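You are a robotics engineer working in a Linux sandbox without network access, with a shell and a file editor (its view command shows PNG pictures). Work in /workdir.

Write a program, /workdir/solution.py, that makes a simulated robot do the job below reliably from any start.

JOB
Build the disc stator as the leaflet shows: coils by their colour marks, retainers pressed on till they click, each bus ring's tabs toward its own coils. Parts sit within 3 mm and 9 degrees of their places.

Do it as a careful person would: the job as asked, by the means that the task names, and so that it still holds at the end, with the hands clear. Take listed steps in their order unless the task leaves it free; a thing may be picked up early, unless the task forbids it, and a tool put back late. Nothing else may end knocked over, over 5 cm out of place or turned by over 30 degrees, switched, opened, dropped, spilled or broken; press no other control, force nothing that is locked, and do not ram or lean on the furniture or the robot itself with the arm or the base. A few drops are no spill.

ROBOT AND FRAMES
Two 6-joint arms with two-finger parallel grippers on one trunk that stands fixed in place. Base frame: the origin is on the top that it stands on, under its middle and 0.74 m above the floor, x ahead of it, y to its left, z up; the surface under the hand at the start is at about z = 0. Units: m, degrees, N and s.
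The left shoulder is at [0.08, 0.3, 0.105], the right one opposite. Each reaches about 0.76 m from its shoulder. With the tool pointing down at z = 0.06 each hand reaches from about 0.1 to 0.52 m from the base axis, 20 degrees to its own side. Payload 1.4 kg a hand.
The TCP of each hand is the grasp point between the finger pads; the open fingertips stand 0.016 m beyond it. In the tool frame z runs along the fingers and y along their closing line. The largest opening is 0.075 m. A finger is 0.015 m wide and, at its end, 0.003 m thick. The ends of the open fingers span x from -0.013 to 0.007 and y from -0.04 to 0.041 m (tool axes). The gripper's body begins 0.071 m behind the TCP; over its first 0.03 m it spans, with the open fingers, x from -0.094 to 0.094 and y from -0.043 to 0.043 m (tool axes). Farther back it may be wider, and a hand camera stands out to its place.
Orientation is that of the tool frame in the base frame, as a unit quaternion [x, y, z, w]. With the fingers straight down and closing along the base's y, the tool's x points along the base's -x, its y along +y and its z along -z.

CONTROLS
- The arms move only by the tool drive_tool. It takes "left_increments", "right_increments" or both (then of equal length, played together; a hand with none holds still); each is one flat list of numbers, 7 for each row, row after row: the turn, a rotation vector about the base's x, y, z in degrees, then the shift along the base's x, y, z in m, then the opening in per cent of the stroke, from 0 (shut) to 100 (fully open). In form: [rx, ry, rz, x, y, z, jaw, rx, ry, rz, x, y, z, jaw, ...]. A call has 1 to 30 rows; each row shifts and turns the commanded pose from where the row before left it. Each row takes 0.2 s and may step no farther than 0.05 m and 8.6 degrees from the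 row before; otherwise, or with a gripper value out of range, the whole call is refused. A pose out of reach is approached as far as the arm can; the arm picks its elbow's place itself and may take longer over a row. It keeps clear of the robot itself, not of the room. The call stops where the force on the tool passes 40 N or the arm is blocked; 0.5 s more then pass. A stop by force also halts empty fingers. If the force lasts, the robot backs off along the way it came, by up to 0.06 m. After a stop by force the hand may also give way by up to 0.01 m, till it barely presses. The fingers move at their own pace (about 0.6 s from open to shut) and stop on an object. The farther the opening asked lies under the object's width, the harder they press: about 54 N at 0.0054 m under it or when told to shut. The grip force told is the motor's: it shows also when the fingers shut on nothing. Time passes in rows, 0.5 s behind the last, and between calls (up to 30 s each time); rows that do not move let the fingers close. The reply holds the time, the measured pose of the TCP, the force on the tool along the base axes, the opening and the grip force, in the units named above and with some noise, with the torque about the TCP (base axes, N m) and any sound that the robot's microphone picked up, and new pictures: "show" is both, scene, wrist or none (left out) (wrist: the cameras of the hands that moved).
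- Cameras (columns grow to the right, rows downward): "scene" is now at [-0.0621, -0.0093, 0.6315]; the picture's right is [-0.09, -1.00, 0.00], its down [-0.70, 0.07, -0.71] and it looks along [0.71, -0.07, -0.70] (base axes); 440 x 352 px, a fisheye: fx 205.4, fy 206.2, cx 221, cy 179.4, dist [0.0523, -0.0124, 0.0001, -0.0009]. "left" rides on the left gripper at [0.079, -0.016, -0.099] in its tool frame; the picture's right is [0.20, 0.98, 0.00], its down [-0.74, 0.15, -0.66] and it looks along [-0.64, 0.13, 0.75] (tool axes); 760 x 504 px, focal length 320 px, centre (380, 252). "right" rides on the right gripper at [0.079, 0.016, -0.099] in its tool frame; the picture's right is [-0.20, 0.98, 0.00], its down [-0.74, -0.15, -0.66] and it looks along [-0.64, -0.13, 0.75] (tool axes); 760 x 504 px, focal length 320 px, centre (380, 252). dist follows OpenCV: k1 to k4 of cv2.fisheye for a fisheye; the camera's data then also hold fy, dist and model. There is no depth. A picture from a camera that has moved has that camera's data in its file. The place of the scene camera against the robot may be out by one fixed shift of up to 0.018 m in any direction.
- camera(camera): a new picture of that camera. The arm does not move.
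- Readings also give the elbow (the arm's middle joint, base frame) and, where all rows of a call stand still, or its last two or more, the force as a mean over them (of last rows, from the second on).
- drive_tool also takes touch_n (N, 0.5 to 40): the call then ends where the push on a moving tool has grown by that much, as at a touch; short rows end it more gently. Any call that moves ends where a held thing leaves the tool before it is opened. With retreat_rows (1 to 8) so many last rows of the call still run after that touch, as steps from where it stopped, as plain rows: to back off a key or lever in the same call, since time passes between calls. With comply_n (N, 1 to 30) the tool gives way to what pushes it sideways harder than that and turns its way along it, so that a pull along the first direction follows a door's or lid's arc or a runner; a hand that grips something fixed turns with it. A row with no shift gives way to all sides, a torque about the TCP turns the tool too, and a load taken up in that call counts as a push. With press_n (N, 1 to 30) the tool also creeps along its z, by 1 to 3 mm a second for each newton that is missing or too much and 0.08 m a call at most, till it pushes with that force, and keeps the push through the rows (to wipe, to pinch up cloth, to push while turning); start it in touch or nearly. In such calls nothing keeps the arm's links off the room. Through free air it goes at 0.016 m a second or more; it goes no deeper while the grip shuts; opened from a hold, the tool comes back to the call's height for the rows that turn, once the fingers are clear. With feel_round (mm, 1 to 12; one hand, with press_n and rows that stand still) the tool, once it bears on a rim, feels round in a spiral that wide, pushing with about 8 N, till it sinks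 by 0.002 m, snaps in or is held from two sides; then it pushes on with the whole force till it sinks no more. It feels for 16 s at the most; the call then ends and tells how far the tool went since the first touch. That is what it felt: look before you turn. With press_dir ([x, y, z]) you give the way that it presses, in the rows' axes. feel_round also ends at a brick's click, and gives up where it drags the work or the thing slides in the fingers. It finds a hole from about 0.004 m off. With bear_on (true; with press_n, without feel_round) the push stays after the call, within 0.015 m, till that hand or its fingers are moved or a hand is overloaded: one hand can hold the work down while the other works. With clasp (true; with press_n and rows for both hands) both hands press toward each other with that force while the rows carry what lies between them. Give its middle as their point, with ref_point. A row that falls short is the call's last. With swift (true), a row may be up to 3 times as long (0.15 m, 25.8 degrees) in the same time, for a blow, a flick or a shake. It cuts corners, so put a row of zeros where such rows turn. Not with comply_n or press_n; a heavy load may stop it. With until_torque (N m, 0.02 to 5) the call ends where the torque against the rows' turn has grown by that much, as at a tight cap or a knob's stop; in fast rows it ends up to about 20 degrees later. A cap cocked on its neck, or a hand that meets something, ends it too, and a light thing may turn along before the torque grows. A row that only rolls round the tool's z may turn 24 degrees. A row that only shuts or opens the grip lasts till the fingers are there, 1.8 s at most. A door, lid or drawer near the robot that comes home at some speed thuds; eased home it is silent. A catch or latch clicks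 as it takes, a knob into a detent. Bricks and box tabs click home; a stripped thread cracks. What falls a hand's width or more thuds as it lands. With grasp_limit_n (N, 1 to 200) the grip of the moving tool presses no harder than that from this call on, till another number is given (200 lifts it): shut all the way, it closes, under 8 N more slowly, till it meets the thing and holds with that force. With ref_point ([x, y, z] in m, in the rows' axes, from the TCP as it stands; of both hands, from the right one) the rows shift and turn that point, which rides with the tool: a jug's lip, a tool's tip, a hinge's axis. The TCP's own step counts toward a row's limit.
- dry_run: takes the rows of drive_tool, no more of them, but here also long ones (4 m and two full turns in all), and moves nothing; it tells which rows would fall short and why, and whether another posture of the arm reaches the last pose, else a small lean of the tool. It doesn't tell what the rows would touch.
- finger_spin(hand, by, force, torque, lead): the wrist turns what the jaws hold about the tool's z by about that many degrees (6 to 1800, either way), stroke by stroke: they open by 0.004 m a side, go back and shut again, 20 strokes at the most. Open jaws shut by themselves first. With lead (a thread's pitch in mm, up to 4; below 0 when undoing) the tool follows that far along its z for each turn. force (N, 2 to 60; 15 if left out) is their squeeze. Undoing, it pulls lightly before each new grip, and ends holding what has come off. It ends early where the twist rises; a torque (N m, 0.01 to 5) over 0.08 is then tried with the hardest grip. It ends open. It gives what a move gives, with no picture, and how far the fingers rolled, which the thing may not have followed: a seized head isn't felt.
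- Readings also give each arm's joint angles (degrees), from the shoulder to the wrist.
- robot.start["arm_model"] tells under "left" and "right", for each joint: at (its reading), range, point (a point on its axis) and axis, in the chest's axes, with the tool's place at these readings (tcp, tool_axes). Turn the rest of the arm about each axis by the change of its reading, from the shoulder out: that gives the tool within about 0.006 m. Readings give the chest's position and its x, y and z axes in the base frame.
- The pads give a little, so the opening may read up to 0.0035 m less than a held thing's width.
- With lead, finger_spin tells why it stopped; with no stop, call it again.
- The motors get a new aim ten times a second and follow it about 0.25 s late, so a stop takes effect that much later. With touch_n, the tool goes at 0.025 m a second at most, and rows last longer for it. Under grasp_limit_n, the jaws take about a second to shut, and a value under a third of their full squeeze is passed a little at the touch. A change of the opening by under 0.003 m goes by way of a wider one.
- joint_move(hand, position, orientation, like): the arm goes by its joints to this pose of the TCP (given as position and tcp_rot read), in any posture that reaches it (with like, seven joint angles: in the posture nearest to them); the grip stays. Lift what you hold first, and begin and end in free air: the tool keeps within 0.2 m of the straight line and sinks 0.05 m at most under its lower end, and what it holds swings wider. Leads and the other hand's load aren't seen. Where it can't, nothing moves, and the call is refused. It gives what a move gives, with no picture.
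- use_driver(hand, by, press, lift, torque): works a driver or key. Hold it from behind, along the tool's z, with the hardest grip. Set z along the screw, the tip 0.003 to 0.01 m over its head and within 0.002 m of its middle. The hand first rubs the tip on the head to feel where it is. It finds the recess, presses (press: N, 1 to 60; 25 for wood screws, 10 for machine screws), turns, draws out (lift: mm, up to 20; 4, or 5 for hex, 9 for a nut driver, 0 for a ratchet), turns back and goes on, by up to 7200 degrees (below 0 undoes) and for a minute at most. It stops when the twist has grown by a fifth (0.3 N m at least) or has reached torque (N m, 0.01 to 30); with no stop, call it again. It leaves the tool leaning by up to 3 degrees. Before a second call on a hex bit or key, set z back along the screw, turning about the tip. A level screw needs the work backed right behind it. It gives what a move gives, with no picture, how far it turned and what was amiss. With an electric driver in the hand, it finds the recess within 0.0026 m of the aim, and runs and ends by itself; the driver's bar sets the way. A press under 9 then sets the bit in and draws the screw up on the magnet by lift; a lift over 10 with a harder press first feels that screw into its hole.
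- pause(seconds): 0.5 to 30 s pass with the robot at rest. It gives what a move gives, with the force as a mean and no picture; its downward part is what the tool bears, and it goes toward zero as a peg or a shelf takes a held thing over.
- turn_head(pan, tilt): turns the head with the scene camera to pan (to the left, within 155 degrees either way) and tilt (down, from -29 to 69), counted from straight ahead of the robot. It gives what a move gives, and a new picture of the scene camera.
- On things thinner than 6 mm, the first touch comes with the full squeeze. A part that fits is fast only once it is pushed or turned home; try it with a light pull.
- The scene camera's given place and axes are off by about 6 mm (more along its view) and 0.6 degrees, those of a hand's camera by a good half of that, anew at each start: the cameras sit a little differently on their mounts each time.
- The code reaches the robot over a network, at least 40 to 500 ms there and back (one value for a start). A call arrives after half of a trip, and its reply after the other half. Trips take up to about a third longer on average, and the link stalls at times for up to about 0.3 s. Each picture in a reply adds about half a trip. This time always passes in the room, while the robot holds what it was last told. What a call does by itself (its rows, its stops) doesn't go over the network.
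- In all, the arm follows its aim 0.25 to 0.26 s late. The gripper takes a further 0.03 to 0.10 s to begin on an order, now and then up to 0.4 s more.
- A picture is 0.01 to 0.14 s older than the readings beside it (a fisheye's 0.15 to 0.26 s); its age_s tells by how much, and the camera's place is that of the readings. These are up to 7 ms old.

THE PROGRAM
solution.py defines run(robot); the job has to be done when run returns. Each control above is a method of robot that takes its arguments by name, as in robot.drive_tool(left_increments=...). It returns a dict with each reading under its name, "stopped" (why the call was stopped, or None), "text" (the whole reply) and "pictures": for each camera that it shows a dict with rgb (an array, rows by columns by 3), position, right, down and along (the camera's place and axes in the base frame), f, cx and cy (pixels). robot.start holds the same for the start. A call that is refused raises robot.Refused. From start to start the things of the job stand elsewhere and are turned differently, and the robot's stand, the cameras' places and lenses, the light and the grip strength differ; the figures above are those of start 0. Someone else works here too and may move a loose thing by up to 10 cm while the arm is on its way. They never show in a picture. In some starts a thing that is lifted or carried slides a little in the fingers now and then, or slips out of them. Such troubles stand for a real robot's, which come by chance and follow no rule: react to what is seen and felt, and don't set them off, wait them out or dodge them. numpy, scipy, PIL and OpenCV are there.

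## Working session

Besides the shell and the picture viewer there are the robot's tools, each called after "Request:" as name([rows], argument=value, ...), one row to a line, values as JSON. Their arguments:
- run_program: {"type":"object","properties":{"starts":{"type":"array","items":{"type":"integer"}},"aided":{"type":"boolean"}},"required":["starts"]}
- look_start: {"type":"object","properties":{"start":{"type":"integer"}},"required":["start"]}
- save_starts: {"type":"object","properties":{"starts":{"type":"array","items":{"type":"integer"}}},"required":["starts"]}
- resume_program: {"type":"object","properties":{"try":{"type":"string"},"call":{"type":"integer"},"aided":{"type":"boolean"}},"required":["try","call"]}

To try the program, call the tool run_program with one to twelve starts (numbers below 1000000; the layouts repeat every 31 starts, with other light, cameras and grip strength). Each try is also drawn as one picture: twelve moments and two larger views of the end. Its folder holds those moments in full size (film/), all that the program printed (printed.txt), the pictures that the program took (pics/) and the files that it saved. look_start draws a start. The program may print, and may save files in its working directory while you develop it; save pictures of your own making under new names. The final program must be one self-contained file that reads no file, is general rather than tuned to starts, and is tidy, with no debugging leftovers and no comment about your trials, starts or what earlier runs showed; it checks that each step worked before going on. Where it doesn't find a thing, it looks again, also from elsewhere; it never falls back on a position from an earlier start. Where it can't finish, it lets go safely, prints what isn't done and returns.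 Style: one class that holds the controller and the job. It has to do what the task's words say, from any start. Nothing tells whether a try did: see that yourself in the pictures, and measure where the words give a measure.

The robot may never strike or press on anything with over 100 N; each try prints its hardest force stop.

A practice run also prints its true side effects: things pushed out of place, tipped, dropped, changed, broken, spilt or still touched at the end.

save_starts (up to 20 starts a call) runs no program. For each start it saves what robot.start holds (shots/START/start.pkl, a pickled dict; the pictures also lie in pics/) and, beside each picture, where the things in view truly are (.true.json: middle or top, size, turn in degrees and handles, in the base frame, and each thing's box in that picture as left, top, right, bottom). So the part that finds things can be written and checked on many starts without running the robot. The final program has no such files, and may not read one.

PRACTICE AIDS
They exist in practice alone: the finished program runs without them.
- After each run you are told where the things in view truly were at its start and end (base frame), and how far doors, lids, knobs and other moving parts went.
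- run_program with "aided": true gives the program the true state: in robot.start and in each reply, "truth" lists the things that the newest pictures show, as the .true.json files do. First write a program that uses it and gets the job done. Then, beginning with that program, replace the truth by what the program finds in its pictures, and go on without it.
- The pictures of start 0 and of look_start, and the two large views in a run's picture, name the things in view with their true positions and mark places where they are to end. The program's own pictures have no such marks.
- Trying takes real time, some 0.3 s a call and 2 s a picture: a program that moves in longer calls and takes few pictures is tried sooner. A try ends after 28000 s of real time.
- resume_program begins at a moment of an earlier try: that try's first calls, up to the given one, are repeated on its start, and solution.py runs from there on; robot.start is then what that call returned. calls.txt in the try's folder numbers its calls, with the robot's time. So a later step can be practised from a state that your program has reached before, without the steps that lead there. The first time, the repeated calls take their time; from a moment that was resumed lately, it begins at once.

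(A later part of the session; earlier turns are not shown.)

```bash
cd /workdir; ls; ls runs | tail -20; wc -l src/*.py; cat src/build.sh; cat src/d_job.py
```

```text
dev
pics
runs
shots
solution.py
src
src_v1
src_v2
src_v3
start0
view
015_start2
015_start4
015_start8
015_start9
016_start0
016_start3
016_start7
017_start12
017_start13
017_start14
017_start2
018_start10
018_start11
018_start12
018_start13
018_start15
018_start16
019_start13
020_start10
020_start13
   329 src/a_geometry.py
   261 src/b_vision.py
   174 src/c_arm.py
  1426 src/core.py
   662 src/d_job.py
    82 src/debug.py
     6 src/exp_a.py
    26 src/exp_b.py
    44 src/exp_c.py
  3010 total
#!/bin/bash
cd /workdir/src
cat a_geometry.py b_vision.py c_arm.py d_job.py > core.py
if [ "$1" = final ]; then cp core.py ../solution.py; else cat core.py debug.py $1 > ../solution.py; fi
python3 -c "import ast;ast.parse(open('/workdir/solution.py').read())"

# ---------------------------------------------------------------- the job

class StatorBuilder:
    """Finds the parts, fits them to the yoke one by one and checks each. An action that goes wrong
    raises RuntimeError; the next one is then chosen from what the cameras show."""

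    def __init__(self, robot):
        self.robot = robot
        self.arms = [describe_arm(robot.start, name) for name in ('left', 'right')]
        self.read(robot.start)
        self.tables = {}        # the table's colour as each camera sees it
        self.yoke = self.leaflet = None
        self.scene_shift = flat()
        self.stator = YOKE      # the yoke's shape with the parts that are on their seats
        self.loose = []         # the other things on the table, in the base frame
        self.lost = None        # where a part was when it got away
        self.missed = []        # the tool's poses at which the present part could not be gripped
        self.shifts = 0         # how often the present part has been set down
        self.seat_costs = {}
        self.sides = cycle((80, -80, 0))
        teeth = [flat(yaw=60 * k) @ flat(PIN_RADIUS * MM) for k in range(6)]
        seats = [(COILS[k % 3], teeth[k], COIL_SEAT) for k in (0, 3, 1, 4, 2, 5)]
        seats += [(RETAINER, tooth, TOOTH_TOP) for tooth in teeth]
        seats += [(RINGS[colour], flat(yaw=60 * colour), HUB_TOP + 8 * colour) for colour in range(3)]
        self.seats = [Record(shape=shape, pose=raised(place, height * MM + shape.half)) for shape, place, height in seats]

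    def build(self):
        try:
            self.prepare()
            while self.seats:
                self.fit_next()
        except (RuntimeError, LookupError, self.robot.Refused) as trouble:
            print(f'Stopped: {trouble}.')
        for action, arm in product((self.set_down, self.set_down, self.let_go, self.park), self.arms):
            if arm.held or action == self.park:
                with suppress(RuntimeError, self.robot.Refused):
                    action(arm)
        print('Not fitted: ' + ', '.join(seat.shape.name for seat in self.seats) if self.seats else 'The stator is built.')

    def prepare(self):
        for arm in self.arms:
            self.calibrate_camera(arm)
            self.park(arm)
        scene = self.scene_view()
        guess = self.find_yoke(scene)
        turns = [flat(0.58, 0.1, yaw=yaw) for yaw in range(-24, 25, 2)]
        self.leaflet = search(scene, LEAFLET, turns, grid(0.007, 0.15, 0.35, 0), 0.01)[0][1]
        places = [self.calibrate_arm(arm, guess) for arm in self.arms]
        middle = np.mean(places, axis=0)
        for arm, place in zip(self.arms, places):
            arm.shift = frame(place=middle - place)
        self.scene_shift = frame(place=middle - guess[:3, 3])
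        self.yoke, self.leaflet = frame(self.yoke[:3, :3], middle), self.scene_shift @ self.leaflet
        self.survey()

    def fit_next(self):
        """Works on till one more part is on its seat."""
        shape, count = self.seats[0].shape, len(self.seats)
        self.missed, self.shifts = [], 0
        for _ in range(40):
            try:
                self.advance(shape)
            except RuntimeError as trouble:
                print(f'Planning afresh for a {shape.name}: {trouble}.')
            if len(self.seats) < count:
                print(f'Fitted a {shape.name}.')
                return
        raise RuntimeError(f'a {shape.name} could not be fitted')

    def advance(self, shape):
        """Takes the next action that brings a part of that shape nearer to a seat."""
        self.seat_costs = {}
        arm = next((arm for arm in self.arms if arm.held), None)
        if arm is None:
            self.find(shape)
            if self.free(shape):
                self.pick(*self.choose_part(shape))
            return
        seat = self.choose_seat(arm, arm.held.shape, inverse(arm.held.pose), arm.held.width, True)
        if arm.held.shape is shape and arm.held.tries and np.isfinite(seat.cost):
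            arm.held.tries -= 1
            self.insert(arm, seat.seat, seat.pose)
        else:
            self.set_down(arm)

    def free(self, shape):
        return [seat for seat in self.seats if seat.shape is shape]

    def spare(self, shape):
        return [part for part in self.loose if part.shape is shape]

    # ------------------------------------------------------------ motion

    def read(self, reply):
        self.reply = reply
        for arm in self.arms:
            told = np.radians(reply[f'{arm.name}_joint angles'])[JOINTS]
            angles = unchain(arm, read_pose(reply, arm.name), told)
            arm.angles, arm.width = told if angles is None else angles, reply[f'{arm.name}_grip_width']

    def drive(self, arm, postures, **options):
        """Sends one row for each posture, in the robot's steps of 0.1 mm and 0.1 degrees. Tells
        whether all of them ran."""
        rows, at = [], chain(arm, arm.angles)[0]
        for pose in (chain(arm, angles)[0] for angles in postures):
            turn = Rotation.from_matrix(pose[:3, :3] @ at[:3, :3].T).as_rotvec(degrees=True).round(1)
            shift = (pose[:3, 3] - at[:3, 3]).round(4)
            at = frame(spin(np.radians(turn)) @ at[:3, :3], at[:3, 3] + shift)
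            rows.append([*turn, *shift, 100 * arm.opening / STROKE])
        for first in range(0, len(rows), 30):
            increments = {f'{arm.name}_increments': np.ravel(rows[first:first + 30]).tolist()}
            self.read(self.robot.drive_tool(**increments, **options))
            if arm.held and (arm.width < 5 * MM or 'left the tool' in self.reply['text']):
                self.lost, arm.held = tool_pose(arm), None
                self.set_jaws(arm, STROKE)
                raise RuntimeError('it slipped out of the fingers')
            if self.reply['stopped']:
                return False
        return True

    def follow(self, arm, path, pace=0.04, **options):
        """Eases through the postures, at most so far a row."""
        knots = [arm.angles]
        for angles in path:
            knots += list(np.linspace(knots[-1], angles, 2 + int(np.abs(angles - knots[-1]).max() / 0.05))[1:])
        poses = [chain(arm, angles)[0] for angles in knots]
        steps = np.array([offset(before, after) for before, after in zip(poses, poses[1:])])
        lengths = np.maximum(np.linalg.norm(steps[:, :3], axis=1), 0.32 * np.linalg.norm(steps[:, 3:], axis=1))
        along = np.r_[0, np.cumsum(lengths + 1e-9)]
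        speeds = np.arange(1., int(along[-1] / pace) + 4)
        stations = np.cumsum(np.minimum(np.minimum(speeds, speeds[::-1]), 3))
        stations *= along[-1] / stations[-1]
        return self.drive(arm, np.transpose([np.interp(stations, along, joint) for joint in np.transpose(knots)]),
                          **options)

    def move(self, arm, *goals, pace=0.01, **options):
        """Goes straight from pose to pose, as far as they are in reach. Tells whether nothing stopped it."""
        path = [arm.angles]
        for pose in (start @ nudge(share * offset(start, goal)) for start, goal in zip((tool_pose(arm),) + goals, goals)
                     for share in np.linspace(0, 1, 2 + int(distance(start, goal) / 0.005))[1:]):
            angles = solve(arm, pose, path[-1], True)
            if angles is None:
                break
            path.append(angles)
        return self.follow(arm, path, pace, **options)

    def approach(self, arm, goal):
        """Comes down onto a pose close by, as the sticky joints then come to rest alike each time."""
        above = backed(goal, max(5 * MM, tool_pose(arm)[2, 3] - goal[2, 3] - 2 * MM))
        return self.move(arm, above, goal, pace=0.003, touch_n=12)

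    def travel(self, arm, goal):
        """Goes up, across and down to a pose, with the other arm parked."""
        for other in self.arms:
            if other is not arm:
                self.park(other)
        self.cross(arm, goal)

    def cross(self, arm, goal):
        angles = solve(arm, goal)
        if angles is None:
            raise RuntimeError('the place is out of reach')
        for _ in range(3):
            if self.follow(arm, route(arm, angles)) and np.abs(arm.angles - angles).max() < np.radians(4):
                return
            if self.reply['stopped'] and 'left the tool' not in self.reply['text']:
                break
        raise RuntimeError('the arm was held up on its way')

    def park(self, arm):
        goal = arm.base @ flat(yaw=40 * arm.side) @ flat(0.21, z=0.13) @ pointing(0)
        if distance(tool_pose(arm), goal) > 0.04:
            self.cross(arm, goal)

    def set_jaws(self, arm, opening):
        arm.opening = min(opening, STROKE)
        self.drive(arm, [arm.angles] * 3)

    # ------------------------------------------------------------ calibration

    def calibrate_camera(self, arm):
        """Finds how the camera sits on its mount from the outline of the open fingers, over another
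        background if need be."""
        picture, fingers = self.robot.start['pictures'][arm.name], finger_shape(arm.width)
        self.tables[arm.name] = make_view(picture, given_pose(picture)).table
        for heading in (30, -20, 60, 0):
            view = make_view(picture, arm.mount, self.tables[arm.name])
            guess = search(view, fingers, [flat()], grid(1.5 * MM, 12 * MM, 12 * MM, 12 * MM), MM)[0][1]
            found = fit(view, fingers, guess, [], (5, 5, 5, 0.25, 0.25, 0.25))
            if found.share > 0.85:
                arm.eye = inverse(found.pose) @ arm.mount
                return
            self.cross(arm, arm.base @ flat(yaw=heading * arm.side) @ flat(0.24, z=0.14) @ pointing(0))
            picture = self.robot.camera(camera=arm.name)['pictures'][arm.name]
        raise RuntimeError(f'the {arm.name} camera does not show its fingers')

    def find_yoke(self, scene):
        turns = [flat(0.33, 0.05, yaw=yaw) for yaw in range(0, 180, 10)]
        for pan in (-15, 35, 10):
            score, pose = search(scene, YOKE, turns, grid(0.008, 0.22, 0.4, 0), 0.007)[0]
            if score > 0.25:
                turns = [pose @ flat(yaw=yaw) for yaw in range(-6, 7, 2)]
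                return search(scene, YOKE, turns, grid(0.002, 0.01, 0.01, 0), 0.005)[0][1]
            scene = self.scene_view(pan)
        raise LookupError('the yoke is not in sight')

    def calibrate_arm(self, arm, guess):
        """Fits the errors of an arm's readings to views of the yoke from several postures. Gives the
        yoke's place as that arm has it."""
        sights, self.yoke = [], guess
        for turn, back, pitch, lean in ((0, 0.02, 0, 0), (55, 0.1, 10, 0), (95, 0.02, 0, 8), (0, 0.14, 5, -8),
                                        (-55, 0.08, 0, 8), (-95, 0.02, 0, -8), (-20, 0.06, 20, 0), (25, -0.03, 0, 0)):
            pose = self.viewpoint(arm, self.yoke, turn, back, pitch, lean)
            if pose is not None:
                with suppress(RuntimeError):
                    self.travel(arm, pose)
                view = self.snap(arm)
                found = self.seek_yoke(view, self.in_hand(arm), 0.06, 5)
                if found.share > 0.6 and found.count > 60:
                    sights.append((arm.angles, inverse(view.pose) @ found.pose, found.information))
                    self.adjust(arm, sights, guess)
        if len(sights) < 2:
            raise LookupError(f'the {arm.name} hand does not find the yoke')
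        return self.yoke[:3, 3]

    def adjust(self, arm, sights, guess):
        """Solves for the joints' offsets, the tool's offset and the yoke's place."""
        spread = np.r_[np.radians([1, 1, 1, 1.5, 2.5, 2.5]), [3 * MM] * 3, np.radians([0.4] * 3), 0.015, 0.015, 8]
        play = np.diag(np.r_[[0.6 * MM] * 3, np.radians([0.12] * 3)] ** 2)
        weights = [np.linalg.inv(np.linalg.cholesky(np.linalg.inv(information + np.eye(6)) + play))
                   for _, _, information in sights]

        def misfit(scaled):
            values = scaled * spread
            arm.bias, arm.tip = values[:6], arm.eye @ nudge(values[6:12]) @ inverse(arm.eye)
            self.yoke = guess @ flat(*values[12:14], yaw=values[14])
            return np.concatenate([weight @ offset(tool_pose(arm, angles) @ arm.eye @ seen, self.yoke)
                                   for weight, (angles, seen, _) in zip(weights, sights)] + [scaled])

        return misfit(least_squares(misfit, np.zeros(15), loss='soft_l1', f_scale=2).x)

    # ------------------------------------------------------------ looking

    def snap(self, arm):
        picture = self.robot.camera(camera=arm.name)['pictures'][arm.name]
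        angles = unchain(arm, given_pose(picture) @ inverse(arm.mount), arm.angles)
        arm.angles = arm.angles if angles is None else angles
        return make_view(picture, tool_pose(arm) @ arm.eye, self.tables[arm.name])

    def scene_view(self, pan=10):
        picture = self.robot.turn_head(pan=pan, tilt=58)['pictures']['scene']
        view = make_view(picture, self.scene_shift @ given_pose(picture), self.tables.get('scene'))
        self.tables['scene'] = view.table
        return view

    def in_hand(self, arm):
        """The fingers and what they hold, as shapes and poses."""
        tool = tool_pose(arm)
        return [(finger_shape(arm.width), tool)] + ([(arm.held.shape, tool @ arm.held.pose)] if arm.held else [])

    def known(self, without=None):
        """The things on the table whose shapes are known, with their poses."""
        parts = [(part.shape, part.pose) for part in self.loose if part is not without and part.shape is not LUMP]
        return parts + [(self.stator, self.yoke), (LEAFLET, self.leaflet)]

    def obstacles(self, near, without=None):
        """Everything that stands on the table near a pose, as shapes and poses."""
        things = [(part.shape, self.grounded(part.shape, part.pose)) for part in self.loose if part is not without]
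        things += [(self.stator, levelled(self.yoke)), (COLUMN, flat())] + [(COLUMN, arm.base) for arm in self.arms]
        return [(shape, pose) for shape, pose in things if apart(pose, near) < 0.25] + [(LEAFLET, self.leaflet)]

    def on_table(self, shape, pose):
< truncated lines 321-448 >
... for part in self.loose)):
                self.look_at(place)

    def find(self, shape):
        """Looks again, and from elsewhere, till a part is known for each free seat of that shape."""
        def lacking():
            return len(self.spare(shape)) < len(self.free(shape))

        if lacking() and self.lost is not None:
            self.look_at(self.lost, 0, shape)
        if lacking():
            self.survey()
        places = [part.pose for part in self.spare(LUMP)] + [self.yoke] + [self.lost] * (self.lost is not None)
        sweep = [(arm.base @ flat(yaw=heading * arm.side) @ flat(radius), 0)
                 for radius, heading in product((0.3, 0.45, 0.17), (40, 0, 75, -40, -80)) for arm in self.arms]
        for place, turn in [(place, turn) for turn in (0, 80, -80) for place in places] + sweep:
            if lacking():
                self.look_at(place, turn, shape)
        self.lost = None
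        if lacking() and not self.spare(shape):
            raise LookupError(f'no {shape.name} is found')

    # ------------------------------------------------------------ planning

    def seat_strain(self, arm, shape, target, tool, lenient=False):
        """The strain of lowering a part, with the tool so on it, to a pose in the yoke's frame."""
        if tool[2, 2] > -np.cos(np.radians(27)):
            return np.inf
        lift, width = shape.entry + shape.half + 12 * MM - target[2, 3], shape.grips[0].width
        return stroke_strain(arm, levelled(self.yoke) @ target @ tool, lift, (width, width + 6 * MM),
                             self.obstacles(self.yoke), 2.8 * MM, lenient)

    def choose_seat(self, arm, shape, tool, width, lenient=False):
        """The free seat, and the part's pose on it, that an arm reaches best with its tool so on the part."""
        best = Record(cost=np.inf)
        for seat, turn in product(self.free(shape), range(0, 360, shape.repeat)):
            if width == shape.grips[0].width and best.cost > 0.5:
                cost = self.seat_strain(arm, shape, seat.pose @ flat(yaw=turn), tool, lenient)
                best = Record(cost=cost, seat=seat, pose=seat.pose @ flat(yaw=turn)) if cost < best.cost else best
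        return best

    def seat_cost(self, arm, shape, tool, width):
        """The cost of the best seat, which is the same for all holds that the part's symmetry makes alike."""
        tool = flat(yaw=-((bearing(tool[:2, 1]) + 1) // shape.repeat * shape.repeat)) @ tool
        key = arm.name, shape.name, *tool.round(3).ravel()
        if key not in self.seat_costs:
            self.seat_costs[key] = self.choose_seat(arm, shape, tool, width).cost + 3 * apart(arm.base, self.yoke)
        return self.seat_costs[key]

    def best_hold(self, arm, shape, pose, bound, part=None):
        """The hold on a part lying so that leads to a seat most easily, if any costs less than the bound.
        A detour is a hold by which the part is first set down elsewhere, or turned."""
        best, things, lying = Record(cost=bound, tool=None), self.obstacles(pose, part), rest_of(shape, pose)
        detour = 12 * (1 + self.shifts)
        least = detour + TURN_COST * (lying.turns - 1) if lying and lying.turns else 0
        stubs = [(Record(bodies=shape.bodies[1:]), flat())]
        for pitch, way in product(PITCHES, shape.grips):
            cost = abs(pitch) / 6 + way.cost
            if cost + least >= best.cost or abs(pose[2, :3] @ way.axis) > 0.6:
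                continue
            tool = grip_pose(pose, way, pitch)
            if clearance(apply(tool, finger_points(way.width + PLAY)), stubs) > MM:
                cost += stroke_strain(arm, pose @ tool, HOVER, [way.width + PLAY], things, 0.008)
                cost += 15 * sum(alike(pose @ tool, other, 0.015, 10) for other in self.missed)
                if cost + least < best.cost:
                    onward = direct = self.seat_cost(arm, shape, tool, way.width)
                    if direct > detour and cost + detour < best.cost:
                        onward = min(direct, detour + landings(shape, tool, way.width)[0].cost)
                    if cost + onward < best.cost:
                        best = Record(cost=cost + onward, tool=tool, width=way.width, direct=onward == direct)
        return best

    def choose_part(self, shape):
        """The arm, the part and the hold that lead to a seat most easily. A part that has fallen on the
        yoke comes first; if none can be gripped, what lies in the way is moved."""
        wanted = sorted(self.spare(shape), key=lambda part: apart(part.pose, self.yoke))
        strays = [part for part in wanted if apart(part.pose, self.yoke) < YOKE_RADIUS + shape.radius / 2]
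        others = [part for part in self.loose if part.shape is not LUMP and part.shape is not shape
                  and any(apart(part.pose, one.pose) < 0.09 for one in wanted)]
        for parts in (strays, wanted, others):
            best = None, None, Record(cost=np.inf)
            for part, arm in sorted(product(parts, self.arms), key=lambda pair: apart(pair[0].pose, pair[1].base)):
                hold = self.best_hold(arm, part.shape, self.grounded(part.shape, part.pose), best[2].cost - 0.5, part)
                best = best if hold.tool is None else (arm, part, hold)
            if best[0]:
                return best
        self.look_at(wanted[0].pose, next(self.sides), shape)
        raise RuntimeError('no hand can grip it where it lies')

    def is_bare(self, place, shape, margin):
        return apart(place, self.yoke) > YOKE_RADIUS + shape.radius + margin and all(
            apart(place, part.pose) > part.shape.radius + shape.radius + margin for part in self.loose)

    def choose_spot(self, arm):
        """A free place for the held part from which the way to a seat is short: the pose in which it is
        let go, and the one in which it then lies."""
        shape, tool = arm.held.shape, inverse(arm.held.pose)
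        fitter = min(self.arms, key=lambda one: min(self.seat_cost(one, shape, grip_pose(flat(), way, pitch), way.width)
                                                    for way, pitch in product(shape.grips[:2], PITCHES[:3])))
        places = [flat(x, y) for x, y, _ in grid(0.03, 0.18, 0.45, 0) + (0.29, 0.1, 0)]
        places = sorted((place for place in places if self.is_bare(place, shape, 0.03)),
                        key=lambda place: sum((apart(place, one.base) - 0.28) ** 2 for one in (arm, fitter)))
        for landing in landings(shape, tool, arm.held.width):
            best, count = Record(cost=np.inf), 0
            for place, turn in product(places, (0, 45, -45, 90, -90)):
                place = place @ flat(yaw=bearing(place[:2, 3] - arm.base[:2, 3]) - bearing(-(landing.pose @ tool)[:2, 0]) + turn)
                cost = stroke_strain(arm, place @ landing.pose @ tool, CARRY, [arm.held.width + PLAY], self.obstacles(place), 0.008)
                if cost < min(6, best.cost):
                    cost += min(self.best_hold(one, shape, place @ landing.final, min(best.cost, 200) - cost).cost
                                for one in self.arms)
                    if cost < best.cost - 0.1:
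                        best = Record(cost=cost, pose=place @ landing.pose, final=place @ landing.final)
                    count += 1
                    if best.cost < 2 + count / 3 or count > 40:
                        break
            if count:
                return best
        raise RuntimeError('there is no free place for it')

    # ------------------------------------------------------------ handling

    def refind(self, arm, shape, pose):
        """Looks at the part that lay at that pose; gives it and its pose, turned as it was."""
        view = self.snap(arm)
        self.notice(arm, view)
        options = [(part, part.pose @ flat(yaw=turn) @ flip) for part in self.spare(shape) if part.view is view
                   for turn in range(0, 360, shape.repeat) for flip in [flat()] + [FLIP] * (not len(shape.signs.edges))]
        options = [(part, now) for part, now in options if alike(pose, now, 0.035, 15)]
        if not options:
            self.lost = pose
            raise RuntimeError('it is no longer as it lay')
        return min(options, key=lambda option: np.linalg.norm(offset(pose, option[1]) * (1, 1, 1, 0.01, 0.01, 0.01)))

    def pick(self, arm, part, hold):
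        shape, pose, opening = part.shape, self.grounded(part.shape, part.pose), hold.width + PLAY
        self.missed.append(pose @ hold.tool)
        arm.opening = STROKE
        self.travel(arm, backed(pose @ hold.tool, HOVER))
        part, pose = self.refind(arm, shape, pose)
        if np.isinf(strain(arm, self.grounded(shape, pose) @ hold.tool, [opening], self.obstacles(pose, part), MM, True)):
            raise RuntimeError('there is no room for the fingers')
        arm.opening = min(opening, STROKE)
        self.move(arm, backed(pose @ hold.tool, HOVER - 0.008))
        self.move(arm, backed(pose @ hold.tool, MM), touch_n=10)
        for attempt in range(5):
            part, pose = self.refind(arm, shape, pose)
            if alike(pose @ hold.tool, tool_pose(arm), (2 + 0.4 * attempt) * MM, 2.5 + attempt):
                break
            self.approach(arm, pose @ hold.tool)
        else:
            raise RuntimeError('the fingers do not get around it')
        self.set_jaws(arm, 0)
        if abs(arm.width - hold.width + MM) > 4 * MM:
            self.set_jaws(arm, opening)
            raise RuntimeError('the fingers did not close on it')
        self.forget(part)
        self.missed.pop()
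        held = inverse(tool_pose(arm)) @ pose
        held[1, 3] = inverse(hold.tool)[1, 3]
        arm.held = Record(shape=shape, pose=held, width=hold.width, tries=2 * hold.direct)
        self.move(arm, backed(tool_pose(arm), HOVER))
        self.track_held(arm, self.snap(arm))

    def release(self, arm, play, lift):
        width, arm.held = arm.held.width, None
        self.set_jaws(arm, width + play)
        self.move(arm, backed(tool_pose(arm), lift))

    def let_go(self, arm):
        """Lowers the held part onto whatever lies below it."""
        self.press(arm, 0.2, 4)
        self.release(arm, PLAY, HOVER)

    def set_down(self, arm):
        """Puts the held part on a bare piece of the table, as nearly upright as the hold allows."""
        held = arm.held
        spot, pose = self.choose_spot(arm), held.pose
        self.travel(arm, raised(spot.pose, CARRY) @ inverse(held.pose))
        view = self.snap(arm)
        self.track_held(arm, view)
        self.notice(arm, view)
        if not self.is_bare(spot.pose, held.shape, 0.015):
            raise RuntimeError('the place chosen for it is taken')
        if not alike(pose, held.pose, 0.01, 8):
            raise RuntimeError('it has shifted in the fingers')
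        if self.move(arm, raised(spot.pose, 0.015) @ inverse(held.pose), touch_n=8):
            self.move(arm, raised(spot.pose, -0.02) @ inverse(held.pose), pace=0.002, touch_n=4)
        self.shifts += 1
        self.lost = spot.final
        self.record(held.shape, tool_pose(arm) @ held.pose @ inverse(spot.pose) @ spot.final)
        self.release(arm, PLAY, HOVER + 0.005)
        self.set_jaws(arm, STROKE)
        self.notice(arm, self.snap(arm))

    def misplacement(self, arm, target):
        """How the held part lies off a pose in the yoke's frame, by a new picture that shows both."""
        view = self.snap(arm)
        if not self.track_held(arm, view):
            raise RuntimeError('it is not made out in the fingers')
        if not self.track_yoke(arm, view):
            raise RuntimeError('the yoke is not made out')
        return offset(self.yoke @ target, tool_pose(arm) @ arm.held.pose)

    def line_up(self, arm, target, height):
        """Brings the held part so high over a pose in the yoke's frame."""
        above = raised(target, height)
        for attempt in range(12):
            error = self.misplacement(arm, above)
            if np.isinf(self.seat_strain(arm, arm.held.shape, target, inverse(arm.held.pose), True)):
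                raise RuntimeError('it has shifted in the fingers')
            if (np.linalg.norm(error[:2]) < (0.6 + 0.1 * attempt) * MM and abs(error[2]) < 2.5 * MM
                    and np.abs(error[3:]).max() < np.radians(1.5 + 0.15 * attempt)):
                return
            left = error * np.r_[[0.25 * (np.linalg.norm(error[:2]) < 2 * MM)] * 2, 0, 0, 0, 0]
            self.approach(arm, self.yoke @ above @ nudge(left) @ inverse(arm.held.pose))
        raise RuntimeError('it does not line up with its seat')

    def press(self, arm, depth, force):
        """Goes down till the push has grown by that force. Tells whether a click was heard."""
        self.move(arm, raised(tool_pose(arm), -depth), pace=0.003, touch_n=force)
        return 'snap' in self.reply['text']

    def insert(self, arm, seat, target):
        """Lowers the held part onto a seat; a retainer is pressed on till it clicks."""
        shape = arm.held.shape
        drop = shape.entry + shape.half + 3 * MM - target[2, 3]
        self.travel(arm, levelled(self.yoke) @ raised(target, drop + 9 * MM) @ inverse(arm.held.pose))
        for _ in range(3):
            self.line_up(arm, target, drop)
            clicked = self.press(arm, drop + 10 * MM, 6)
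            height = 0 if clicked else self.misplacement(arm, target)[2]
            for force in (12, 20):
                if shape is RETAINER and not clicked and height < 5.5 * MM:
                    clicked = self.press(arm, 0.02, force)
            if clicked if shape is RETAINER else height < 4 * MM:
                break
            fast = not self.move(arm, raised(tool_pose(arm), drop + 5 * MM - height), touch_n=10)
            if fast and height < 4.5 * MM:
                break
        else:
            raise RuntimeError('it does not go onto its seat')
        self.release(arm, 6 * MM, drop + 9 * MM)
        view = self.snap(arm)
        self.track_yoke(arm, view)
        if not self.check(arm, view, seat, shape is RETAINER):
            self.lost = self.yoke
            raise RuntimeError('it is not seen on its seat')

    def check(self, arm, view, seat, clicked=False):
        """Counts a seat as filled if the view shows its part on it, or if that has clicked home."""
        target = self.yoke @ seat.pose
        found = fit(view, seat.shape, target, self.in_hand(arm) + [(self.stator, self.yoke)], (1, 1, 5, 2, 2, 3))
        seen = found.share > 0.55 and found.count >= 25 and alike(target, found.pose, 3 * MM, 6)
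        if seen or clicked:
            self.seats = [other for other in self.seats if other is not seat]
            self.loose = [part for part in self.loose if distance(part.pose, target) > 0.01]
            self.stator = joined([(self.stator, flat()), (seat.shape, seat.pose)])
        return seen or clicked


def run(robot):
    StatorBuilder(robot).build()
```

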